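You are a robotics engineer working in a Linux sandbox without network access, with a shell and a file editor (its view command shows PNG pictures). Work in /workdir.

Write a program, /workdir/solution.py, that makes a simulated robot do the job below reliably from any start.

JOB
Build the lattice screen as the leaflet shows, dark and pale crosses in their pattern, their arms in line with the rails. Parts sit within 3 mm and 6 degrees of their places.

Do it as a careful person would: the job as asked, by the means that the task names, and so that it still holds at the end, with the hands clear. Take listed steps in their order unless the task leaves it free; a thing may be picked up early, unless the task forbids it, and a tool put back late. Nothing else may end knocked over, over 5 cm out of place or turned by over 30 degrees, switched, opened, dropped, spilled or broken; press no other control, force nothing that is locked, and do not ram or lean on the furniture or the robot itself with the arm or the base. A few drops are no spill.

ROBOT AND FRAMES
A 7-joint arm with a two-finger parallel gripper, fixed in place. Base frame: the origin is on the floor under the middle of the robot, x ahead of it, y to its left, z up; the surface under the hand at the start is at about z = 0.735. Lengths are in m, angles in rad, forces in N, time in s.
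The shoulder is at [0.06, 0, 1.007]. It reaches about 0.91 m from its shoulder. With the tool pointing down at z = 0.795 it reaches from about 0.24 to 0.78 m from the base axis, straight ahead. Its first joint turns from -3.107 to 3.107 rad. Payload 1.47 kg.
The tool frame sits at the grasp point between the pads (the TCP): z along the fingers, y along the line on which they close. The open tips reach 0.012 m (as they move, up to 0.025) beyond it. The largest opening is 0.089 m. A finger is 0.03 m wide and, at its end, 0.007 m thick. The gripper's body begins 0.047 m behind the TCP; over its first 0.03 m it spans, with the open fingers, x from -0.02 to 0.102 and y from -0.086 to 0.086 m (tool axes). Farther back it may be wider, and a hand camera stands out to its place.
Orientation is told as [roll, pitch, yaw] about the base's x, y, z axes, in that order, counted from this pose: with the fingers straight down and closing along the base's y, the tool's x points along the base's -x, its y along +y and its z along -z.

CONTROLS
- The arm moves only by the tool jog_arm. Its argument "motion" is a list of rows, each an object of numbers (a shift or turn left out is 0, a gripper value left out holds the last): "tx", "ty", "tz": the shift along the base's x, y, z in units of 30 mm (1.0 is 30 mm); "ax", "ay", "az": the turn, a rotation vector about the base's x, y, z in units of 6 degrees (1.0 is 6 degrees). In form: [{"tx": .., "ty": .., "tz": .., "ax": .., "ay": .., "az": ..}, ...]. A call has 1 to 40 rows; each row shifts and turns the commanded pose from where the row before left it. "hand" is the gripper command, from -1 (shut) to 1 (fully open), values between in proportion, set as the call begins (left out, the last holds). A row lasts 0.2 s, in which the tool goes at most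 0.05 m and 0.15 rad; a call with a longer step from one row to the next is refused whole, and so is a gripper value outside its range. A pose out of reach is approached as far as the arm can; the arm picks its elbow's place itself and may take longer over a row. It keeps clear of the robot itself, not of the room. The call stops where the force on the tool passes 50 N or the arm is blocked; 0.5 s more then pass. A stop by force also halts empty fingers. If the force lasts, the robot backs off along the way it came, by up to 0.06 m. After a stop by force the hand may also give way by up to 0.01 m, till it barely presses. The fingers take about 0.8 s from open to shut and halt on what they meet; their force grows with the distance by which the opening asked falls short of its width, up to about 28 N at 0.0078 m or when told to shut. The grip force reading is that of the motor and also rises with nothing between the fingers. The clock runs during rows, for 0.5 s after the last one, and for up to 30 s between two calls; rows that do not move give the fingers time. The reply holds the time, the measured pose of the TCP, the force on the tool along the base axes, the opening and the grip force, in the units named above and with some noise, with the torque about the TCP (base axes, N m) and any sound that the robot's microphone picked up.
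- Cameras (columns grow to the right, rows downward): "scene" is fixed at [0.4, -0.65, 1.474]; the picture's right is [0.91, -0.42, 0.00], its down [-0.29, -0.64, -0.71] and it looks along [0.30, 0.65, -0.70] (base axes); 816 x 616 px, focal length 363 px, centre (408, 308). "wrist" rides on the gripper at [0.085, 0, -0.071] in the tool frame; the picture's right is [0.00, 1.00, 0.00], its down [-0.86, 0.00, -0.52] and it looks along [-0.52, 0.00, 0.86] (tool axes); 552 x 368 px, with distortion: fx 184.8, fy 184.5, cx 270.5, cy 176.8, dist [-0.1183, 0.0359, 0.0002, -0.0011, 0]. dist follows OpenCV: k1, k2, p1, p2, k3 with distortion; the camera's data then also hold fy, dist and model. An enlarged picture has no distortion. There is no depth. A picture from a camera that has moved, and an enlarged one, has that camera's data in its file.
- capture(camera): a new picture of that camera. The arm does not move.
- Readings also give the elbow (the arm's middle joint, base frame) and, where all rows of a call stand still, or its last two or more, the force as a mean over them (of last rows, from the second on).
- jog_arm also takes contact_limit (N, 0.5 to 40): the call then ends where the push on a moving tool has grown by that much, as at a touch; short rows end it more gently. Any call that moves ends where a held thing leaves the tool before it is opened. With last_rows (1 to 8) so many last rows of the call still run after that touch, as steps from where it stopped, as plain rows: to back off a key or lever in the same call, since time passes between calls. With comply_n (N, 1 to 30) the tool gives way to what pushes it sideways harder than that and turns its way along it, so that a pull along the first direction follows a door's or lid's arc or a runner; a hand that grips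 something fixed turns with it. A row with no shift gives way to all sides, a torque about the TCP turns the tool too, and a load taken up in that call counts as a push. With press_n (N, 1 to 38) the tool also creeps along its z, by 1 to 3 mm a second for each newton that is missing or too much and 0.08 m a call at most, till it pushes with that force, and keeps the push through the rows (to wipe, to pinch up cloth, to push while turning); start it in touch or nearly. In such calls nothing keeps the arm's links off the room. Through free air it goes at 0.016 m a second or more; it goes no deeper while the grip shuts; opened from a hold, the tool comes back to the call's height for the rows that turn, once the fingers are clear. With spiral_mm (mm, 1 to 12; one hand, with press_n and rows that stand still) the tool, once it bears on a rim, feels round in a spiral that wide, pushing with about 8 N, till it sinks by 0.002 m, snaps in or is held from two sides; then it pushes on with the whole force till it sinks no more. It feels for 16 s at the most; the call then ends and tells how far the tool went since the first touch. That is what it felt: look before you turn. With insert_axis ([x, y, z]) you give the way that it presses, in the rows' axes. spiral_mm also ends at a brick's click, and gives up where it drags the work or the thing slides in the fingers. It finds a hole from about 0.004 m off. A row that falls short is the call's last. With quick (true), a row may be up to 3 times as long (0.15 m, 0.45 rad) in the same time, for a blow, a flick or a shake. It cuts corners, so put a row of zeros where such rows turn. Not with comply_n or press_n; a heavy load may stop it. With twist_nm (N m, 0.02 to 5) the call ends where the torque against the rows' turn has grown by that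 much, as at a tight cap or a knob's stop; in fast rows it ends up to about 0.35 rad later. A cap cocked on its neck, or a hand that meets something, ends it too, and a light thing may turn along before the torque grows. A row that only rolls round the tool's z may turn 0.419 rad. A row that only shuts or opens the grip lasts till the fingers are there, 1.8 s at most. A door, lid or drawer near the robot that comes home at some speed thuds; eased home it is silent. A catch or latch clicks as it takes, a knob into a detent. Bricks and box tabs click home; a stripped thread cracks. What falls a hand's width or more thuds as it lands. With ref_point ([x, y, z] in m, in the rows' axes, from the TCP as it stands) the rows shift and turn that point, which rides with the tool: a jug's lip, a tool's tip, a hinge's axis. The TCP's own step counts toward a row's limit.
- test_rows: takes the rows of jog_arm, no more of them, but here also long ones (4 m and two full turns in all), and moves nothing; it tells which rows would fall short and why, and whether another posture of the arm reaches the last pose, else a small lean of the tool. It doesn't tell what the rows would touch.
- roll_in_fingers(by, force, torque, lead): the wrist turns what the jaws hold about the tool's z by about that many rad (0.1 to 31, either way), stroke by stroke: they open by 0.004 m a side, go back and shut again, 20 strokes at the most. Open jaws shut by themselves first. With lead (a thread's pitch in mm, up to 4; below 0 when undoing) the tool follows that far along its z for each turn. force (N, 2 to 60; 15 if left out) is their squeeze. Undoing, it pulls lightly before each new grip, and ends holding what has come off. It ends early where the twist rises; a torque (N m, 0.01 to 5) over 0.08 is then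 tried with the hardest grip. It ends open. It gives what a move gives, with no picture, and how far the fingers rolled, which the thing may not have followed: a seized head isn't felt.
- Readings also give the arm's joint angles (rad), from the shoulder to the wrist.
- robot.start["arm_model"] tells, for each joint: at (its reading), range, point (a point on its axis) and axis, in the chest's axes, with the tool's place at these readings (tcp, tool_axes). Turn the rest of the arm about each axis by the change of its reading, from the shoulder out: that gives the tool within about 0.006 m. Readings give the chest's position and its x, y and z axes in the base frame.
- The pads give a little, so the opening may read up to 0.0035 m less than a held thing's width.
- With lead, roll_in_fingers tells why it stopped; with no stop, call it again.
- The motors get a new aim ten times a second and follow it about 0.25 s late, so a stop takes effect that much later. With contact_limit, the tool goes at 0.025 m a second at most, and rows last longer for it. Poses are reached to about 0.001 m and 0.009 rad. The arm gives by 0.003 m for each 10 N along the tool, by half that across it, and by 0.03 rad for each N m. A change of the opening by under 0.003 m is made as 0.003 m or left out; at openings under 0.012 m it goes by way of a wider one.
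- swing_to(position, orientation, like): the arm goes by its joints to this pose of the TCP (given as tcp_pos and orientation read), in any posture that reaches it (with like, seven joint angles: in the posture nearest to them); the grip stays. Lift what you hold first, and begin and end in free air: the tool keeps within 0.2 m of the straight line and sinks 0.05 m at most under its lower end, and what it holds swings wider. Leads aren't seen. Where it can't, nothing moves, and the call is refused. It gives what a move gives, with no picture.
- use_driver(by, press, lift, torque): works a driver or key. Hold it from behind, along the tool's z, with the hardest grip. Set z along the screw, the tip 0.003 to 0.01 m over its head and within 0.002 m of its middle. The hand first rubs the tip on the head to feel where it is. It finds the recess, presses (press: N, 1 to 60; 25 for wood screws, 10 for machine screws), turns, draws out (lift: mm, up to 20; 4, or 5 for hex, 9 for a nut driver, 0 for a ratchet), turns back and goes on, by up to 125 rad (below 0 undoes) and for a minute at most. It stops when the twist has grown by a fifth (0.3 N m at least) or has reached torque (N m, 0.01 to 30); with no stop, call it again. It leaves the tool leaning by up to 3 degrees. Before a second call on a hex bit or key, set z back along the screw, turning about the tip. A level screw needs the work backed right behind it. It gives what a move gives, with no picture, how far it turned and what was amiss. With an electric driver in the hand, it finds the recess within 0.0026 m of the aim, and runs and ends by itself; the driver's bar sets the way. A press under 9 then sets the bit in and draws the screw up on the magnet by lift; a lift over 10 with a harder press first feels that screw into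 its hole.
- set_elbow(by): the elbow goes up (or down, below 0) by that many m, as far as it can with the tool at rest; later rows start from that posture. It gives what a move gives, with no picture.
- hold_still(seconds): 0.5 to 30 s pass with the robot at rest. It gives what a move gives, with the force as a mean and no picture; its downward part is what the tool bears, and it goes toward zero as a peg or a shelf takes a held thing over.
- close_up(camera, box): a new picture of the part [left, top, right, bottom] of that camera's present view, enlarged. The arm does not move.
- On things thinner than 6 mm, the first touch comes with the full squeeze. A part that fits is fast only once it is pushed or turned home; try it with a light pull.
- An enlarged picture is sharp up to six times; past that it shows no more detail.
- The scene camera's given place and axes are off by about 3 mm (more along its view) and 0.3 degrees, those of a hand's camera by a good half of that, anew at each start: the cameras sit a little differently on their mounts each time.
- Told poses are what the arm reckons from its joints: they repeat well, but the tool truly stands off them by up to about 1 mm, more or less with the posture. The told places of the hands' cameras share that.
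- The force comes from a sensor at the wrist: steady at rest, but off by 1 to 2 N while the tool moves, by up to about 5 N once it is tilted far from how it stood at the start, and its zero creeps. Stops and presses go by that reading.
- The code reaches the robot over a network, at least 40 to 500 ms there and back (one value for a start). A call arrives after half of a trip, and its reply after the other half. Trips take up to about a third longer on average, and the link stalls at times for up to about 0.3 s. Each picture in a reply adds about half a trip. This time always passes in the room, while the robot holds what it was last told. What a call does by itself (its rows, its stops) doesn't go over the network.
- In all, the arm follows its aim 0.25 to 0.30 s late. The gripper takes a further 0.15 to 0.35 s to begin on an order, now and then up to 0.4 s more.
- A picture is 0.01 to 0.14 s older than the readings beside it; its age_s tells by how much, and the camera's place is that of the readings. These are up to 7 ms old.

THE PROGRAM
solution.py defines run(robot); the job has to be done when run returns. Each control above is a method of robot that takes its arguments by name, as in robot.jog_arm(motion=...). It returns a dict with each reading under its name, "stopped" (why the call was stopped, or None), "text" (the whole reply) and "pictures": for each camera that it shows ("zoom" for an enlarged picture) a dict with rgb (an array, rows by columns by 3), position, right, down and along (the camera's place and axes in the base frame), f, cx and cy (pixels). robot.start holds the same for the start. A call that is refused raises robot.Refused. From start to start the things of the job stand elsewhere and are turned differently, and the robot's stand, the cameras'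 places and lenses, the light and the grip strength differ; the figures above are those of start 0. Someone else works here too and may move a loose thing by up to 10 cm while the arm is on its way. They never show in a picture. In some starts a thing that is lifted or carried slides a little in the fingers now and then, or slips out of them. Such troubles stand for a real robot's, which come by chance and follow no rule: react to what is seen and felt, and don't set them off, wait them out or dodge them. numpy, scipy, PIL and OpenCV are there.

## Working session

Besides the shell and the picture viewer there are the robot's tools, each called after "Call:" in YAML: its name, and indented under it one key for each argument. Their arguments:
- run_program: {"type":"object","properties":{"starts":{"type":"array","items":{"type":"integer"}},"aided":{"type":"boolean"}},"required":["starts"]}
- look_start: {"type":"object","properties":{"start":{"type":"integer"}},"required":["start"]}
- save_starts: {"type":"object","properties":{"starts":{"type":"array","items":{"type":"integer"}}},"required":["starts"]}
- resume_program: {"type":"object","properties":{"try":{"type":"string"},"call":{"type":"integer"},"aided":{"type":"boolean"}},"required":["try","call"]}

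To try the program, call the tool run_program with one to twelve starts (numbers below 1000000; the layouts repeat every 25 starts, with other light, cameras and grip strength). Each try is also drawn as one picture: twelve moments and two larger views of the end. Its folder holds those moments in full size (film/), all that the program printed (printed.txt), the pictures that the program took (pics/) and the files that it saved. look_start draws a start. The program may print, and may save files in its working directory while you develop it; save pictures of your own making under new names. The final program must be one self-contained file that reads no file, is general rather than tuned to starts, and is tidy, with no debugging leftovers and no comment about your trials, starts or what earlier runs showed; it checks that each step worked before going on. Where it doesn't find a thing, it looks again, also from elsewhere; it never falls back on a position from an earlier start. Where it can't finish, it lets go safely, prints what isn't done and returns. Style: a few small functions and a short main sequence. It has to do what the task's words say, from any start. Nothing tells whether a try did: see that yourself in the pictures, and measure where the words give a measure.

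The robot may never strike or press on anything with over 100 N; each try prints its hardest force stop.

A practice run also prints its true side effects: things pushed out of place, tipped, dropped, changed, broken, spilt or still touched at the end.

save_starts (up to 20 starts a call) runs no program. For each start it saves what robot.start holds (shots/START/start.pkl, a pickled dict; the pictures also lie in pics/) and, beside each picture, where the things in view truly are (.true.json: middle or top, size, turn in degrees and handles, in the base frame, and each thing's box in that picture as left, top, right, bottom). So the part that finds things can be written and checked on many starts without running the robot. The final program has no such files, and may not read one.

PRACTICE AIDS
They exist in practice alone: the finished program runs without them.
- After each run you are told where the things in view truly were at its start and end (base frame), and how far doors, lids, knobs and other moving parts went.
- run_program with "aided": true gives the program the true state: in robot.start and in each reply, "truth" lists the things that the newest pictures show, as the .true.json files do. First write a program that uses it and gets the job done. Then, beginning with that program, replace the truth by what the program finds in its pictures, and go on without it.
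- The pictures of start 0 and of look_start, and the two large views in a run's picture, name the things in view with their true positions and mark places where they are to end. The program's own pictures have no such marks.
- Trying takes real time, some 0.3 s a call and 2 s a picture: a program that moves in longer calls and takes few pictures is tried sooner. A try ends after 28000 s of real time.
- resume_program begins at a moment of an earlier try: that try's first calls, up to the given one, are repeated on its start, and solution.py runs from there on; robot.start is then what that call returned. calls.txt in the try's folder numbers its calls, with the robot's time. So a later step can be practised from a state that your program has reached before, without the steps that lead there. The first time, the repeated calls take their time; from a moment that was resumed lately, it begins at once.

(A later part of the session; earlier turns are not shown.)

```bash
cd /workdir; cut -c1-420 runs/003_start0/printed.txt | head -8; ls runs/003_start0/pics; python3 - <<'E'
from PIL import Image
import glob
fs=sorted(glob.glob('/workdir/runs/003_start0/pics/*.png'))[2:]
W=Image.new('RGB',(552*3,372*3))
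for i,f in enumerate(fs[:9]): W.paste(Image.open(f),((i%3)*552,(i//3)*372))
W.save('/workdir/m.png')
E
```

```text
go [0.36, 0.4, 0.95] -45 6 real 1.37 [] clock: 1.8; tcp_pos: [0.3607, 0.3999, 0.9497]; orientation: [-0.002, 0.0, -0.785]; force: [0.0, -0.3, 0.2]; torque: [0.04, 0.0, 0.0]; finger_gap: 0.0887; grip_force: 0.1; joint angles: [0.951, 0.119, -0.026, 1.95, 0.005, 1.077, -1.433]; elbow: [0.1109, 0.07, 1.292]; joints allow a turn about the tool's z of: [4.538, -1.571]; chest position: [-0.0001, 0.0001, 1.007]; chest axes:
go [0.36, 0.4, 0.9] -45 2 real 0.74 [] clock: 2.9; tcp_pos: [0.3594, 0.4006, 0.9008]; orientation: [0.0, 0.0, -0.782]; force: [-0.1, 0.0, 0.1]; torque: [0.0, -0.01, 0.01]; finger_gap: 0.0887; grip_force: 0.0; joint angles: [0.944, 0.171, -0.016, 2.028, 0.003, 0.942, -1.435]; elbow: [0.1201, 0.0818, 1.287]; joints allow a turn about the tool's z of: [4.538, -1.571]; chest position: [-0.0001, 0.0001, 1.007]; chest axes
zoom [np.float64(166.38093462816445), np.float64(139.19601684353736), np.float64(286.3809346281645), np.float64(219.19601684353736)] 1.23 {'position': array([0.2992, 0.4607, 0.9719]), 'right': array([ 0.704 ,  0.7102, -0.0017]), 'down': array([ 0.6088, -0.6023,  0.5164]), 'along': array([ 0.3657, -0.3646, -0.8564]), 'f': 820.3, 'cx': 481.0, 'cy': 174.9, 'age_s': 0.033, 'rgb': (372, 552, 3)} ['stopped', 'text', '4.44 
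zoom [np.float64(187.93416711827837), np.float64(101.66243195177725), np.float64(397.93416711827837), np.float64(241.66243195177725)] 1.01 {'position': array([0.2992, 0.4607, 0.9722]), 'right': array([ 0.7041,  0.7101, -0.0013]), 'down': array([ 0.6086, -0.6025,  0.5163]), 'along': array([ 0.3658, -0.3644, -0.8564]), 'f': 457.2, 'cx': 212.7, 'cy': 200.1, 'age_s': 0.053, 'rgb': (372, 552, 3)} ['stopped', 'text', '2.47
go [0.3, 0.27, 0.87] -90 6 real 1.39 [] clock: 5.9; tcp_pos: [0.2997, 0.2695, 0.869]; orientation: [0.002, 0.0, -1.574]; force: [0.4, 0.2, -0.1]; torque: [-0.04, 0.08, 0.0]; finger_gap: 0.0887; grip_force: 0.1; joint angles: [0.88, -0.216, -0.035, 2.578, -0.012, 0.78, -0.712]; elbow: [0.0541, -0.01, 1.3041]; joints allow a turn about the tool's z of: [3.84, -2.443]; chest position: [-0.0001, 0.0001, 1.007]; chest axe
zoom [np.float64(211.27238852365173), np.float64(123.05044583831369), np.float64(331.2723885236517), np.float64(203.0504458383137)] 1.19 {'position': array([0.3004, 0.3546, 0.9405]), 'right': array([ 1.    , -0.0032,  0.001 ]), 'down': array([-0.0033, -0.8556,  0.5177]), 'along': array([-8.000e-04, -5.177e-01, -8.556e-01]), 'f': 831.0, 'cx': 271.6, 'cy': 249.8, 'age_s': 0.052, 'rgb': (372, 552, 3)} ['stopped', 'text'
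go [0.3, 0.23, 0.87] -90 1 real 1.04 [] clock: 7.9; tcp_pos: [0.3004, 0.2302, 0.8702]; orientation: [0.002, -0.003, -1.572]; force: [0.1, 0.0, -0.3]; torque: [-0.01, 0.02, -0.01]; finger_gap: 0.0232; grip_force: 0.1; joint angles: [0.888, -0.321, -0.124, 2.663, -0.059, 0.798, -0.759]; elbow: [0.038, -0.037, 1.3012]; joints allow a turn about the tool's z of: [4.189, -3.142]; chest position: [-0.0001, 0.0001, 1.007]; 
zoom [np.float64(210.4619068234581), np.float64(82.26650395856899), np.float64(330.4619068234581), np.float64(162.266503958569)] 0.99 {'position': array([0.3009, 0.3155, 0.9419]), 'right': array([ 1.e+00, -6.e-04,  1.e-03]), 'down': array([-0.0011, -0.8548,  0.519 ]), 'along': array([ 5.000e-04, -5.190e-01, -8.548e-01]), 'f': 814.0, 'cx': 275.3, 'cy': 435.9, 'age_s': 0.029, 'rgb': (372, 552, 3)} ['stopped', 'text', '
000_scene.json
000_scene.png
000_wrist.json
000_wrist.png
003_wrist.json
003_wrist.png
004_zoom.json
004_zoom.png
005_wrist.json
005_wrist.png
006_zoom.json
006_zoom.png
009_wrist.json
009_wrist.png
010_zoom.json
010_zoom.png
012_wrist.json
012_wrist.png
013_zoom.json
013_zoom.png
018_wrist.json
018_wrist.png
```

View /workdir/m.png

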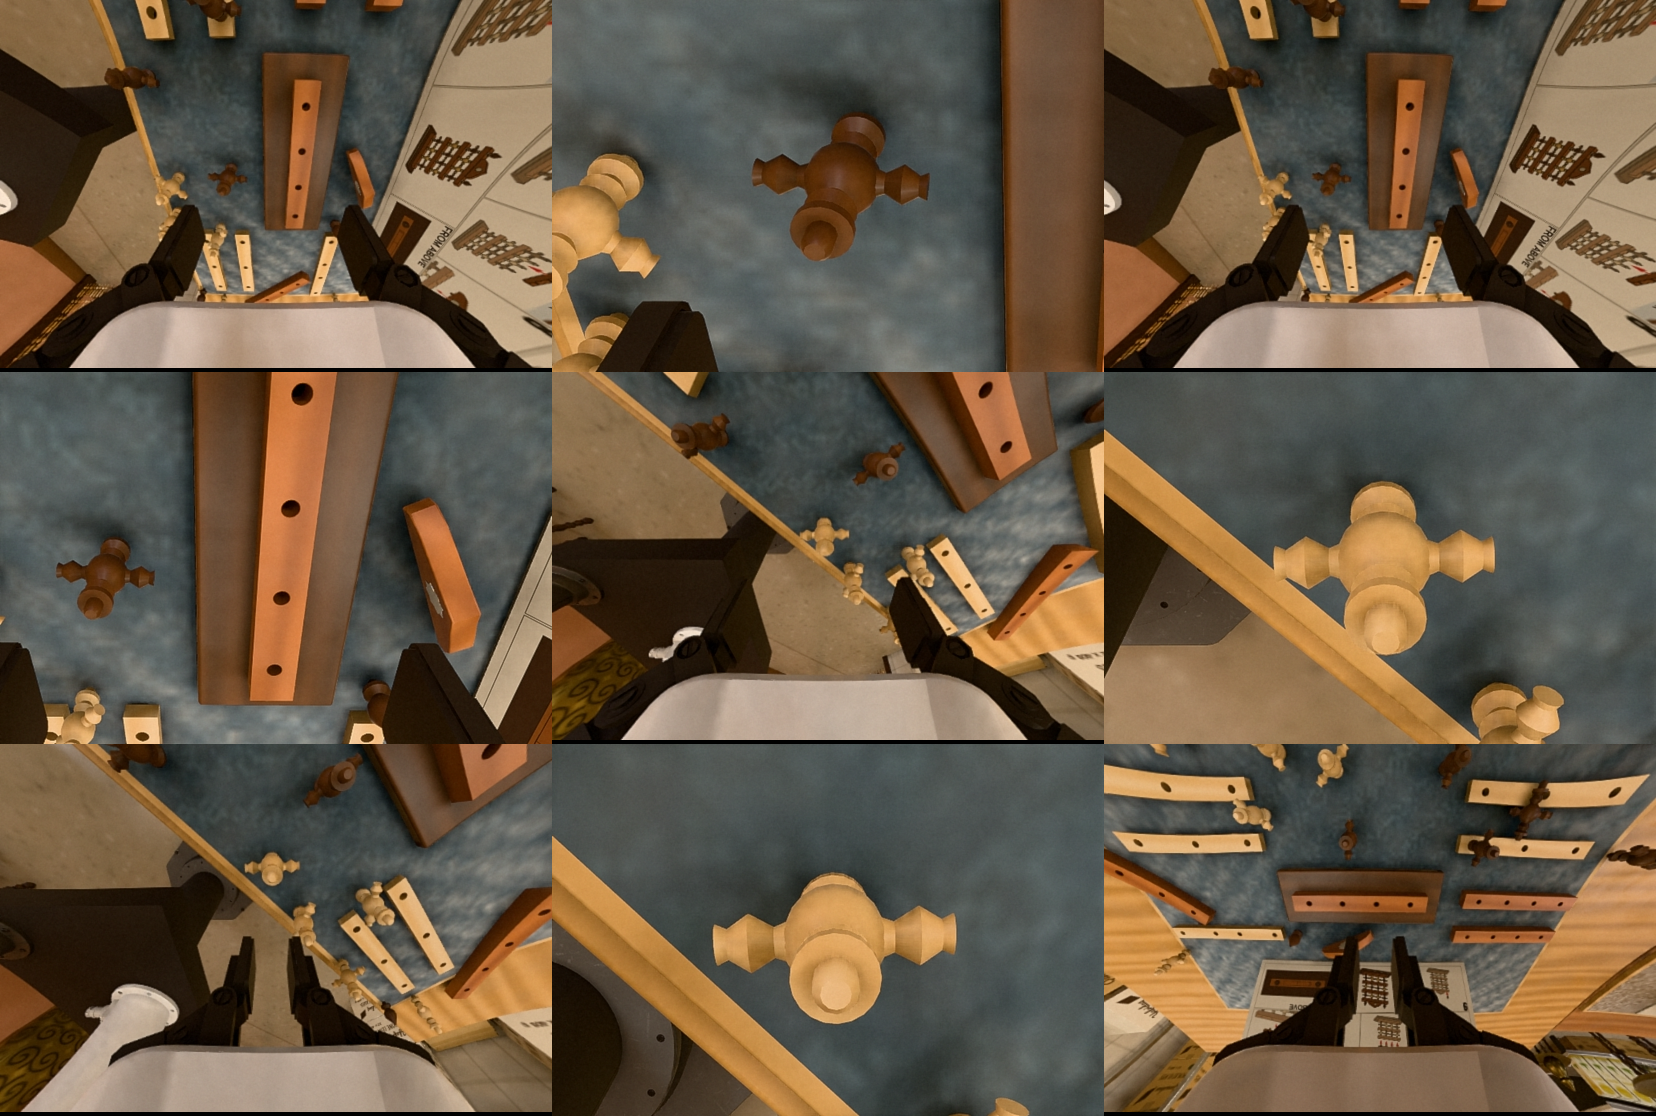

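```bash
cd /workdir
cat > lib0.py <<'E'
import numpy as np, time
from scipy.spatial.transform import Rotation as Rot
R0=np.diag([-1.,1,-1])
def pose(r):
    return np.array(r['tcp_pos']), Rot.from_euler('xyz',r['orientation']).as_matrix()@R0
class A:
    def __init__(s,robot): s.robot=robot; s.r=robot.start
    def go(s,p,yaw,pitch=0,roll=0,step=0.04,**kw):
        R=Rot.from_euler('xyz',np.radians([roll,pitch,yaw])).as_matrix()@R0
        p0,Rc=pose(s.r)
        d=np.array(p)-p0; w=Rot.from_matrix(R@Rc.T).as_rotvec()
        n=min(40,int(max(np.linalg.norm(d)/step,np.linalg.norm(w)/0.14))+1)
        row=dict(zip(['tx','ty','tz','ax','ay','az'],map(float,np.r_[d/n/0.03,w/n/np.radians(6)])))
        s.r=r=s.robot.jog_arm(motion=[row]*n,**kw)
        s.say('go',np.round(p,4),yaw,pitch)
        return r
    def say(s,*a):
        r=s.r; print(*a,'|',r['clock'],r['tcp_pos'],r['orientation'],'F',r['force'],'T',r['torque'],'gap',r['finger_gap'],r['grip_force'],r['joint angles'],r['stopped'],{k:v for k,v in r.items() if k in('sound','heard')})
    def hand(s,h,n=5):
        s.r=s.robot.jog_arm(motion=[{}]*n,hand=h); s.say('hand',h)
    def zoom(s,P,size):
        p,R=pose(s.r); C=p+R@[0.085,0,-0.071]; v=R.T@(np.array(P)-C)
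        x,y,z=v[1],v@[-0.856,0,-0.517],v@[-0.517,0,0.856]
        x,y=x/z,y/z; q=x*x+y*y; k=1-0.1183*q+0.0359*q*q
        u,w=270.5+184.8*x*k,176.8+184.5*y*k; half=184.8*size/z
        return s.robot.close_up(camera='wrist',box=[float(a) for a in (max(0,u-half*1.5),max(0,w-half),min(552,u+half*1.5),min(368,w+half))])['pictures']['zoom']
    def szoom(s,P,size):
        c=s.robot.start['pictures']['scene']; v=np.array(P)-c['position']; z=v@c['along']
        u,w=c['cx']+c['f']*(v@c['right'])/z,c['cy']+c['f']*(v@c['down'])/z; half=c['f']*size/z
        return s.robot.close_up(camera='scene',box=[float(a) for a in (max(0,u-half*1.32),max(0,w-half),min(816,u+half*1.32),min(616,w+half))])['pictures']['zoom']
    def cap(s): return s.robot.capture(camera='wrist')['pictures']['wrist']
E
cat lib0.py > solution.py; cat >> solution.py <<'E'
def run(robot):
    a=A(robot)
    a.go([0.30,0.35,0.97],-45)
    a.szoom([0.30,0.35,1.03],0.13)
    a.hand(-0.25); a.szoom([0.30,0.35,1.0],0.07)
    a.go([0.30,0.35,0.97],-135,hand=1); a.szoom([0.30,0.35,1.03],0.13)
    a.go([0.15,0.45,0.95],-135); a.cap()
    a.go([0.15,0.45,0.95],-135,-70); a.cap()
    a.go([0.15,0.45,0.95],-135)
    a.go([0.034,0.565,0.85],-135)
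    a.go([0.0,0.63,0.82],-135); a.go([-0.10,0.505,0.83],-135); a.zoom([-0.051,0.565,0.745],0.04);a.cap()
    a.go([-0.10,0.505,0.83],-135,25); a.zoom([-0.051,0.565,0.745],0.04)
    a.go([-0.10,0.505,0.9],-135)
E
```

```text
(no output)
```

Call:
run_program:
  starts: [2]

```text
start 2: the program ran to its end; ended at 25 s after 19 calls; force stops 0; side effects: none; picture: runs/004_start2/film.png
truly, at the start (base frame, m): dark turned cross middle [0.133, 0.552, 0.761], turned 136.0 degrees; pale turned cross middle [0.235, 0.277, 0.778], turned 67.0 degrees; pale turned cross middle [0.539, 0.055, 0.778], turned 137.0 degrees; dark turned cross middle [-0.051, 0.565, 0.745], turned -126.0 degrees; lattice rail middle [0.178, 0.56, 0.753], turned -45.0 degrees; pale turned cross middle [0.32, 0.212, 0.778], turned 23.0 degrees; dark turned cross middle [-0.01, 0.477, 0.778], turned 173.0 degrees; dark turned cross middle [0.303, 0.276, 0.778], turned -118.0 degrees; pale turned cross middle [0.436, 0.154, 0.778], turned -13.0 degrees; lattice rail middle [0.266, 0.667, 0.753], turned 23.0 degrees; dark turned cross middle [0.211, 0.343, 0.778], turned -118.0 degrees; pale turned cross middle [0.581, 0.084, 0.778], turned -169.0 degrees; pale turned cross middle [0.768, 0.137, 0.745], turned 75.0 degrees; dark turned cross middle [0.055, 0.574, 0.778], turned -151.0 degrees; lattice rail middle [0.553, 0.185, 0.753], turned -45.0 degrees; arched crest middle [0.456, 0.4, 0.768], turned 155.0 degrees
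truly, at the end (base frame, m): dark turned cross middle [0.133, 0.552, 0.761], turned 136.0 degrees; pale turned cross middle [0.235, 0.277, 0.778], turned 67.0 degrees; pale turned cross middle [0.539, 0.055, 0.778], turned 137.0 degrees; dark turned cross middle [-0.051, 0.565, 0.745], turned -126.0 degrees; lattice rail middle [0.178, 0.56, 0.753], turned -45.0 degrees; pale turned cross middle [0.32, 0.212, 0.778], turned 23.0 degrees; dark turned cross middle [-0.01, 0.477, 0.778], turned 173.0 degrees; dark turned cross middle [0.303, 0.276, 0.778], turned -118.0 degrees; pale turned cross middle [0.436, 0.154, 0.778], turned -13.0 degrees; lattice rail middle [0.266, 0.667, 0.753], turned 23.0 degrees; dark turned cross middle [0.211, 0.343, 0.778], turned -118.0 degrees; pale turned cross middle [0.581, 0.084, 0.778], turned -169.0 degrees; pale turned cross middle [0.768, 0.137, 0.745], turned 75.0 degrees; dark turned cross middle [0.055, 0.574, 0.778], turned -151.0 degrees; lattice rail middle [0.553, 0.185, 0.753], turned -45.0 degrees; arched crest middle [0.456, 0.4, 0.768], turned 155.0 degrees
go [0.3  0.35 0.97] -45 0 | 2.6 [0.3007, 0.3499, 0.9706] [-0.001, 0.004, -0.787] F [0.0, -0.1, -0.4] T [0.01, -0.01, 0.0] gap 0.0888 0.0 [1.087, -0.15, -0.115, 2.192, -0.016, 1.098, -1.375] None {}
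hand -0.25 | 6.0 [0.3, 0.3504, 0.9704] [0.0, 0.004, -0.787] F [0.2, -0.2, -0.3] T [0.02, 0.02, 0.0] gap 0.0336 0.0 [1.087, -0.148, -0.113, 2.194, -0.016, 1.096, -1.374] None {}
go [0.3  0.35 0.97] -135 0 | 9.2 [0.3002, 0.35, 0.9704] [-0.002, -0.003, -2.354] F [0.0, -0.2, -0.5] T [0.03, 0.01, 0.0] gap 0.0888 0.1 [0.948, -0.147, 0.019, 2.19, 0.005, 1.101, 0.176] None {}
go [0.15 0.45 0.95] -135 0 | 11.0 [0.1495, 0.4505, 0.9491] [0.002, -0.001, -2.356] F [-0.3, 0.0, -0.2] T [0.01, -0.06, 0.0] gap 0.0888 0.1 [1.107, -0.014, 0.267, 2.108, 0.003, 1.051, 0.586] None {}
go [0.15 0.45 0.95] -135 -70 | 13.6 [0.1514, 0.449, 0.9507] [-0.009, -1.218, -2.346] F [0.3, -0.3, -0.1] T [0.0, 0.03, -0.05] gap 0.0888 0.1 [1.038, 1.033, 0.22, 0.824, 0.4, 2.395, 0.611] None {}
go [0.15 0.45 0.95] -135 0 | 16.2 [0.1491, 0.4502, 0.9496] [-0.003, -0.002, -2.358] F [0.1, -0.4, 0.0] T [0.06, 0.01, 0.0] gap 0.0888 0.0 [1.175, -0.017, 0.197, 2.114, 0.007, 1.045, 0.586] None {}
go [0.034 0.565 0.85 ] -135 0 | 18.6 [0.0357, 0.5651, 0.8498] [0.001, 0.002, -2.359] F [-0.1, -0.4, -0.1] T [0.06, -0.01, 0.0] gap 0.0888 0.1 [1.403, 0.456, 0.241, 1.798, -0.138, 0.906, 0.923] None {}
go [0.   0.63 0.82] -135 0 | 20.5 [-0.0018, 0.6301, 0.8205] [0.004, -0.002, -2.358] F [0.0, -0.3, -0.1] T [0.05, 0.0, -0.01] gap 0.0888 0.0 [1.497, 0.724, 0.229, 1.452, -0.183, 0.991, 0.99] None {}
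go [-0.1    0.505  0.83 ] -135 0 | 21.9 [-0.0991, 0.5046, 0.8303] [0.0, 0.002, -2.358] F [0.0, -0.4, -0.2] T [0.05, -0.02, 0.0] gap 0.0888 0.1 [1.588, 0.384, 0.309, 1.977, -0.162, 0.801, 1.204] None {}
go [-0.1    0.505  0.83 ] -135 25 | 23.6 [-0.1008, 0.5055, 0.8305] [-0.002, 0.435, -2.353] F [-0.3, -0.3, -0.2] T [0.05, -0.05, 0.0] gap 0.0888 0.0 [1.866, 0.323, 0.131, 2.107, -0.742, 0.688, 1.775] None {}
go [-0.1    0.505  0.9  ] -135 0 | 25.3 [-0.1, 0.5051, 0.8996] [-0.002, 0.0, -2.356] F [-0.3, -0.7, -0.1] T [0.11, -0.05, -0.01] gap 0.0888 0.1 [1.609, 0.276, 0.291, 1.908, -0.094, 0.97, 1.159] None {}
```

```bash
cd /workdir; cat > mont.py <<'E'
import sys,glob
from PIL import Image,ImageDraw
# mont.py cols width files...
c=int(sys.argv[1]); w=int(sys.argv[2]); fs=sys.argv[3:]
ims=[Image.open(f).convert('RGB') for f in fs]
ims=[m.resize((w,int(m.height*w/m.width)),Image.LANCZOS) for m in ims]
h=max(m.height for m in ims)
W=Image.new('RGB',(w*c,h*((len(ims)+c-1)//c)))
for i,m in enumerate(ims):
    ImageDraw.Draw(m).text((3,3),'/'.join(fs[i].split('/')[-3::2])[-30:],fill=(0,255,0)); W.paste(m,((i%c)*w,(i//c)*h))
W.save('/workdir/m.png')
E
python3 mont.py 3 552 $(ls runs/004_start2/pics/*.png | tail -n +3)
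```

```text
(no output)
```

View /workdir/m.png

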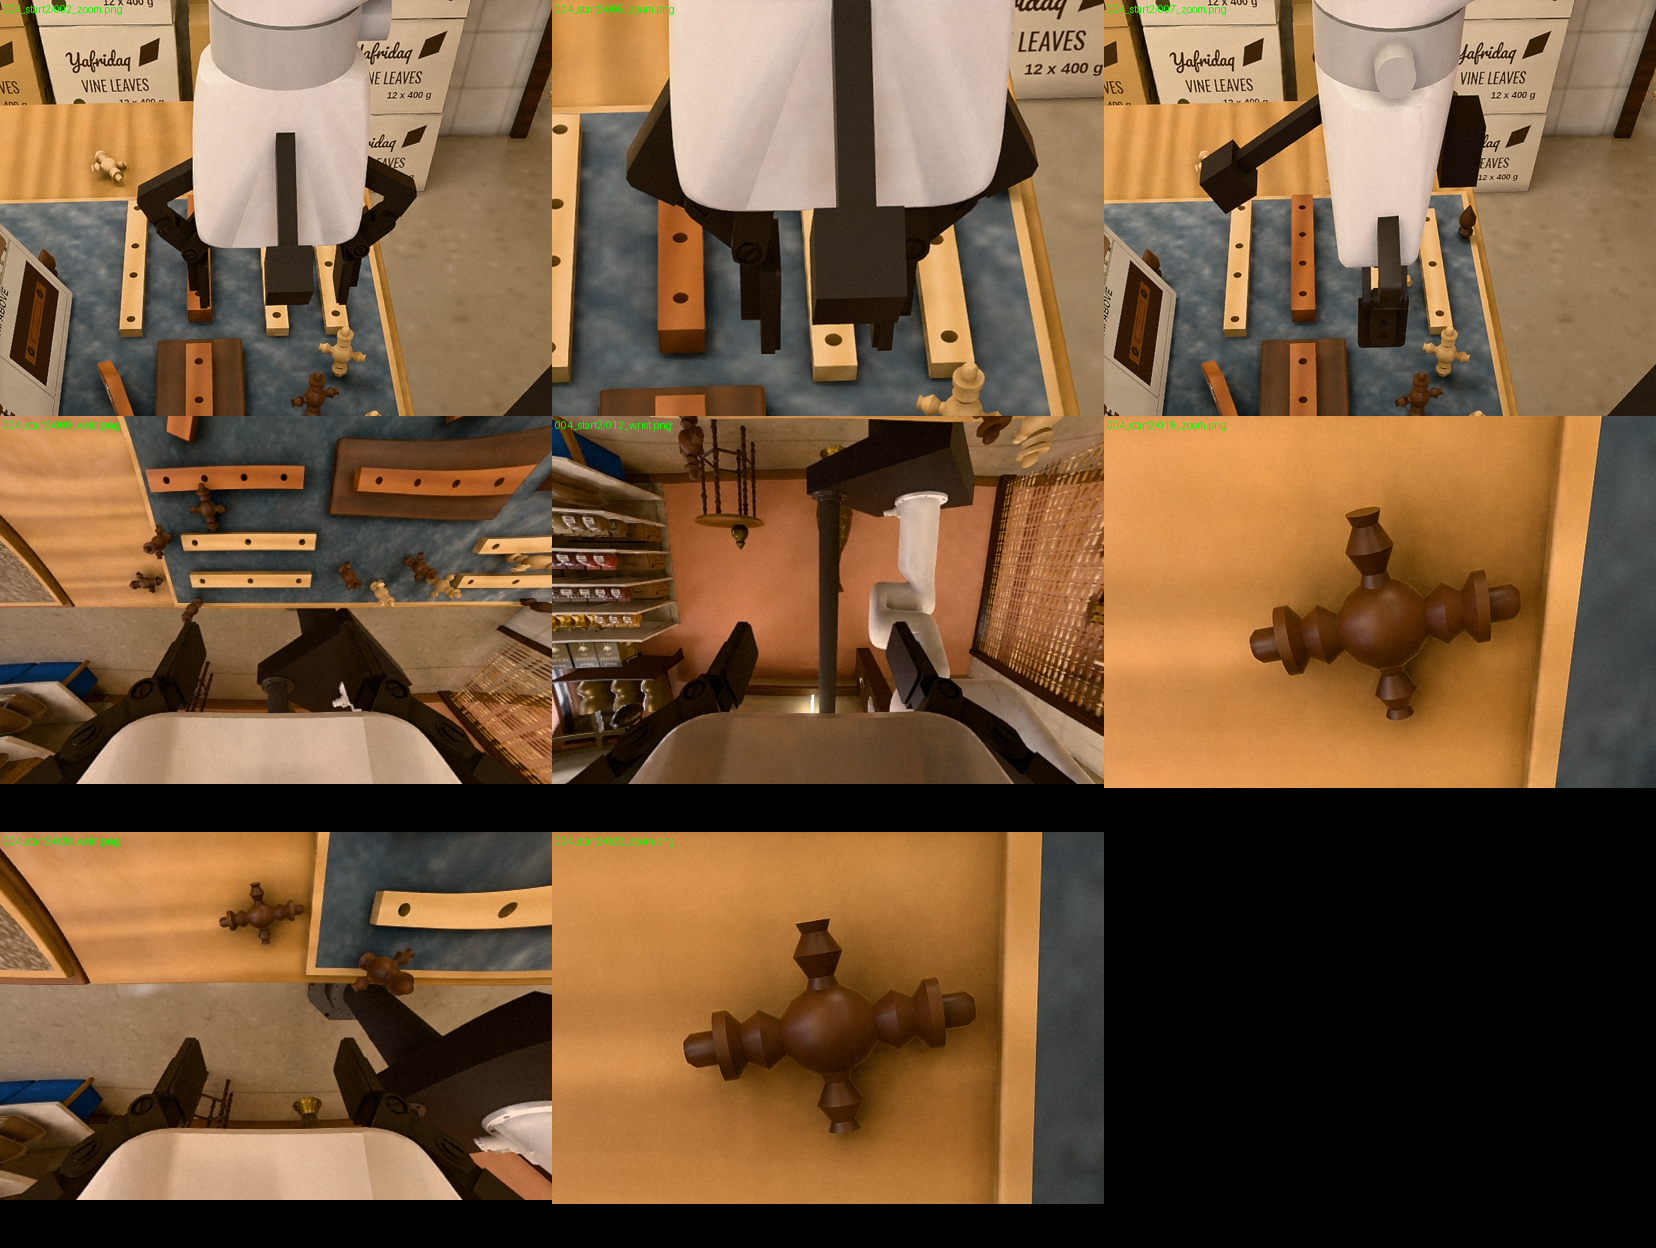

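```bash
cd /workdir; cat > ut.py <<'E'
import json,numpy as np,cv2,glob
from PIL import Image
def load(f):
    d=json.load(open(f.replace('.png','.json')))
    d={k:(np.array(v) if isinstance(v,list) else v) for k,v in d.items()}
    d['rgb']=np.array(Image.open(f).convert('RGB')); return d
def proj(c,P):
    v=np.asarray(P)-c['position']; z=v@c['along']; x=v@c['right']/z; y=v@c['down']/z
    if 'dist' in c:
        k=c['dist']; q=x*x+y*y; r=1+k[0]*q+k[1]*q*q
        x,y=x*r+2*k[2]*x*y+k[3]*(q+2*x*x), y*r+k[2]*(q+2*y*y)+2*k[3]*x*y
    return np.stack([c['cx']+c['f']*x,c['cy']+c.get('fy',c['f'])*y],-1)
def rect(c,O,ex,ey,w,h,res,grid=None):
    xs=np.arange(-w/2,w/2,res); ys=np.arange(h/2,-h/2,-res)
    P=np.array(O)+xs[None,:,None]*np.array(ex)+ys[:,None,None]*np.array(ey)
    uv=proj(c,P).astype(np.float32)
    im=cv2.remap(c['rgb'],uv[...,0],uv[...,1],cv2.INTER_CUBIC)
    if grid:
        o=im.copy()
        for k in range(-200,200):
            x=int(round((k*grid+w/2)/res)); y=int(round((h/2-k*grid)/res))
            col=(0,255,0) if k%5==0 else (255,255,255)
            cv2.line(o,(x,0),(x,9999),col,1); cv2.line(o,(0,y),(9999,y),col,1)
            if k%5==0:
                cv2.putText(im,f'{k*grid*1000:.0f}',(x+2,12),0,0.45,(0,0,255),1); cv2.putText(im,f'{k*grid*1000:.0f}',(2,y-2),0,0.45,(0,0,255),1)
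        im=cv2.addWeighted(im,0.8,o,0.2,0)
    return im
def save(im,f='/workdir/m.png'): Image.fromarray(im).save(f)
E
python3 - <<'E'
from ut import *
c=load('runs/004_start2/pics/023_zoom.png')
# ray through ball centre
def ray(c,u,v): 
    d=c['along']+c['right']*(u-c['cx'])/c['f']+c['down']*(v-c['cy'])/c['f']; return d
def at(u,v,z):
    d=ray(c,u,v); return c['position']+d*(z-c['position'][2])/d[2]
a=at(132,219,0.745); b=at(423,177,0.745); print(a,b,np.linalg.norm(a-b),c['position'],c['f'])
O=(a+b)/2; ex=(b-a)/np.linalg.norm(b-a); v=O-c['position']; ey=np.cross(ex,v); ey/=np.linalg.norm(ey); print(np.dot(ex,v)/np.linalg.norm(v))
im=rect(c,O,ex,ey,0.076,0.056,0.00005,0.001)
save((255*(im/255.)**0.6).astype(np.uint8))
E
```

```text
Traceback (most recent call last):
  File "<stdin>", line 2, in <module>
  File "/workdir/ut.py", line 4, in load
    d=json.load(open(f.replace('.png','.json')))
                ~~~~^^^^^^^^^^^^^^^^^^^^^^^^^^^
FileNotFoundError: [Errno 2] No such file or directory: 'runs/004_start2/pics/023_zoom.json'
```

View /workdir/m.png

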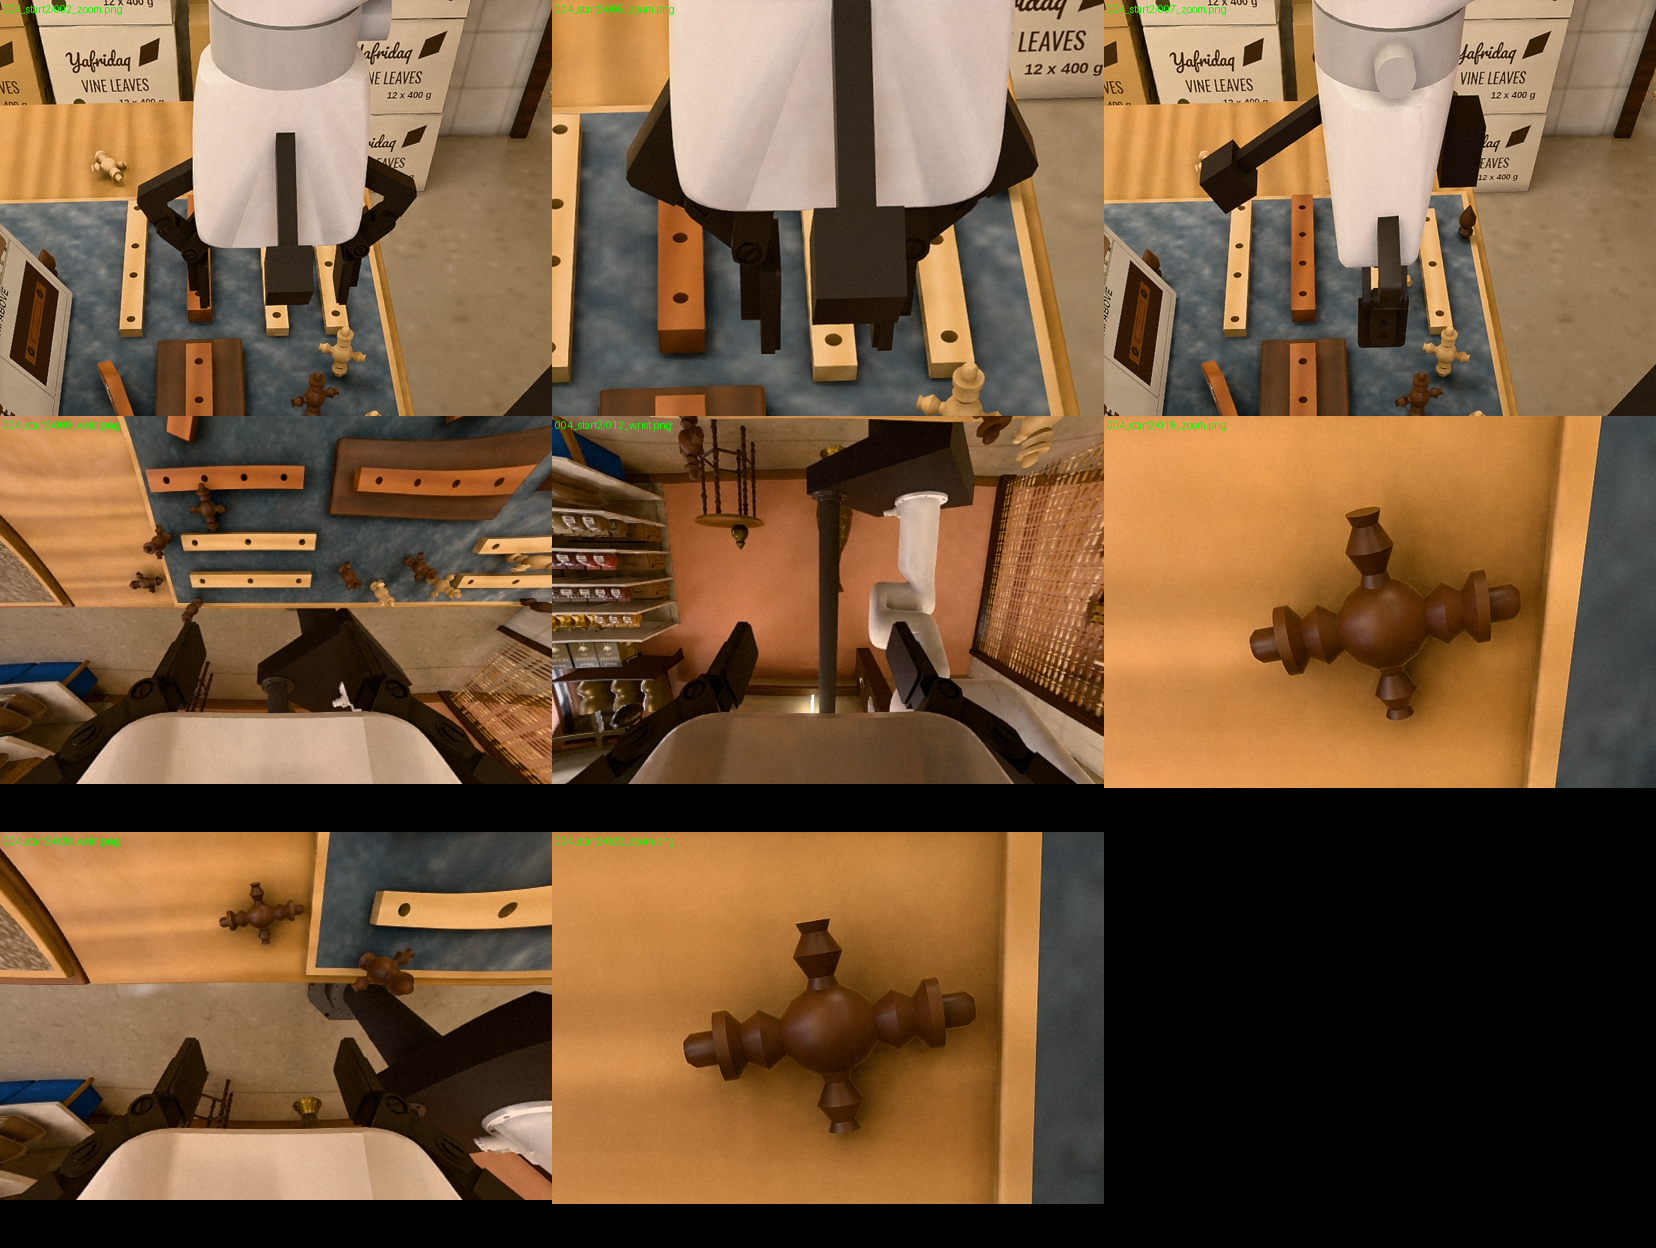

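```bash
cd /workdir; ls runs/004_start2/pics/*png; cat >> ut.py <<'E'
def ray(c,u,v): 
    return c['along']+c['right']*(u-c['cx'])/c['f']+c['down']*(v-c['cy'])/c['f']
def at(c,u,v,z):
    d=ray(c,u,v); return c['position']+d*(z-c['position'][2])/d[2]
E
python3 - <<'E'
from ut import *
c=load(sorted(glob.glob('runs/004_start2/pics/*zoom.png'))[-1])
a=at(c,132,219,0.745); b=at(c,423,177,0.745); print(a,b,np.linalg.norm(a-b),c['position'],c['f'])
O=(a+b)/2; ex=(b-a)/np.linalg.norm(b-a); v=O-c['position']; ey=np.cross(ex,v); ey/=np.linalg.norm(ey); print(np.dot(ex,v)/np.linalg.norm(v))
im=rect(c,O,ex,ey,0.076,0.056,0.00006,0.001)
save((255*(im/255.)**0.6).astype(np.uint8),'m2.png')
E
```

```text
runs/004_start2/pics/000_scene.png
runs/004_start2/pics/000_wrist.png
runs/004_start2/pics/002_zoom.png
runs/004_start2/pics/005_zoom.png
runs/004_start2/pics/007_zoom.png
runs/004_start2/pics/009_wrist.png
runs/004_start2/pics/012_wrist.png
runs/004_start2/pics/019_zoom.png
runs/004_start2/pics/020_wrist.png
runs/004_start2/pics/022_zoom.png
[-0.07875009  0.58363001  0.745     ] [-0.02519719  0.54370705  0.745     ] 0.06679638138613125 [-0.0677  0.5386  0.931 ] 800.1
-0.012608313864448299
```

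View /workdir/m2.png

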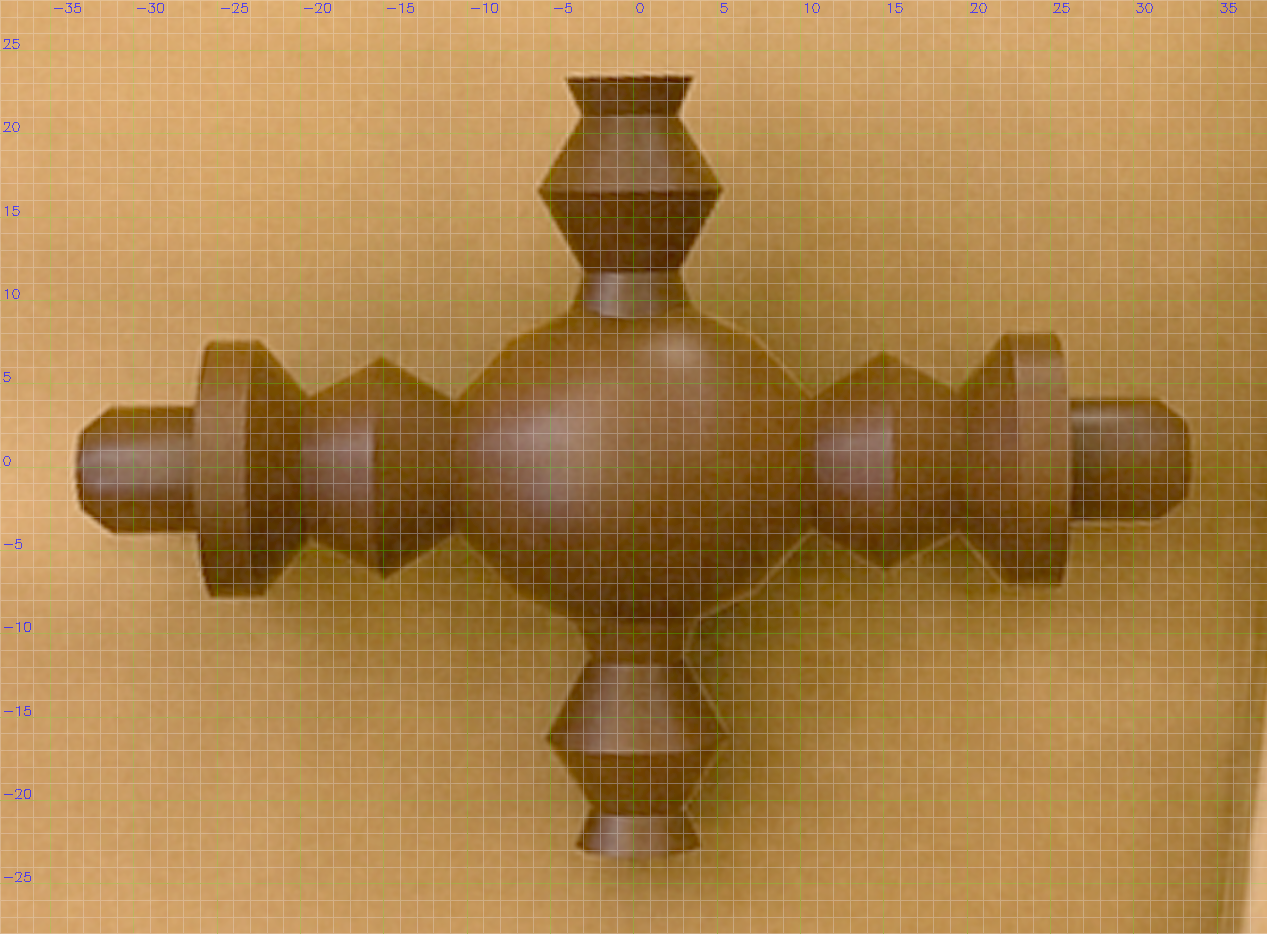

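```bash
cd /workdir; python3 - <<'E'
from ut import *
U=np.array([1,-1,0])/2**.5; V=np.array([1,1,0])/2**.5
ims=[]
for s in range(12):
    c=load(f'shots/{s}/pics/000_scene.png')
    im=rect(c,V*0.65+[0,0,0.75],U,V,1.3,0.8,0.0024)
    for u in np.arange(-0.6,0.61,0.1):
        for v in np.arange(0.3,1.01,0.1):
            cv2.circle(im,(int((u+.65)/.0024),int((1.05-v)/.0024)),2 if abs(u)<.01 or abs(v-.6)<.01 else 1,(0,255,0),-1)
    cv2.putText(im,str(s),(5,20),0,.7,(255,0,255),2)
    ims.append(im)
save(np.vstack([np.hstack(ims[i*3:i*3+3]) for i in range(4)]))
E
```

```text
(no output)
```

View /workdir/m.png

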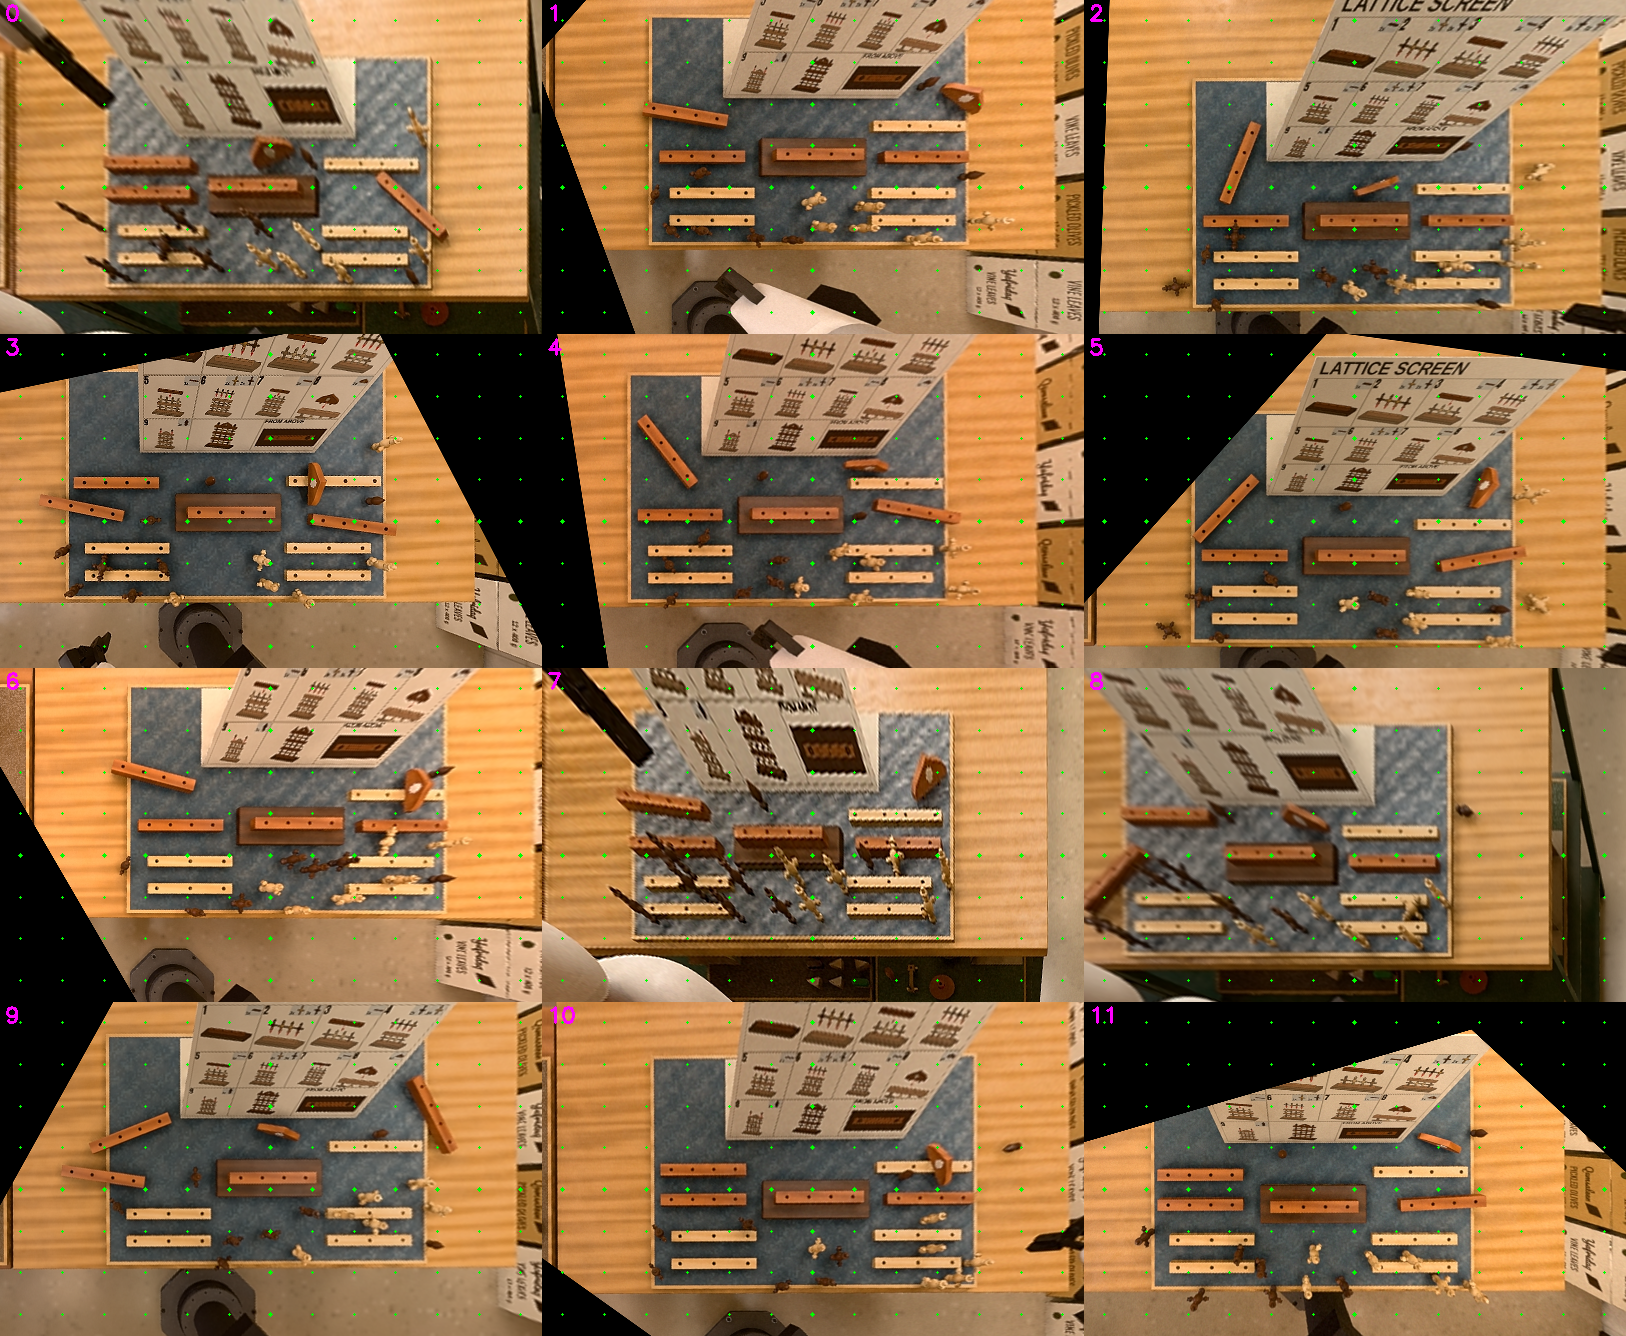

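```bash
cd /workdir
cat lib0.py > solution.py; cat >> solution.py <<'E'
B={0.3302:(0,.571),0.0855:(0,.671),0.3437:(0,.521),0.0558:(-.1,.621),0.1067:(-.05,.621),0.3717:(0,.521),0.4547:(.05,.671),0.2704:(-.05,.621),0.1972:(-.17,.571),0.3521:(0,.621),0.4455:(0,.571),0.1222:(-.1,.571)}
U=np.array([1,-1,0])/2**.5; V=np.array([1,1,0])/2**.5
def run(robot):
    a=A(robot)
    k=min(B,key=lambda k:abs(k-robot.start['tcp_pos'][0])); b=U*B[k][0]+V*B[k][1]
    def W(u,v,z): return b+U*u+V*v+[0,0,z]
    a.go(W(0,-0.12,1.0),-45); a.hand(1,2); a.cap()
    a.zoom(W(0,0,0.76),0.1)
    for yaw,sg,us in ((-45,1,[-0.42,-0.27,-0.12,0.03,0.18,0.33,0.45]),(-225,-1,[0.42,0.27,0.12,-0.03,-0.18,-0.33,-0.45])):
        if sg<0: a.go(W(0.42,-0.12,1.0),-135)
        for u in us:
            a.go(W(u,-0.12,1.0),yaw); a.hand(1,2)
            a.zoom(W(u+sg*0.02,-0.12,0.75),0.14)
            a.zoom(W(u+sg*0.02,0.10,0.75),0.14)
    a.go(W(0,-0.12,1.0),-225)
    a.go(W(0,-0.15,1.0),-285,-20); a.hand(1,2); a.cap()
    for u,v,z in ((0,0.17,0.80),(0,0.2,0.9)):
        try: a.zoom(W(u,v,z),0.1)
        except Exception as e: print(e)
    a.szoom(W(0,0.19,0.88),0.17)
E
```

```text
(no output)
```

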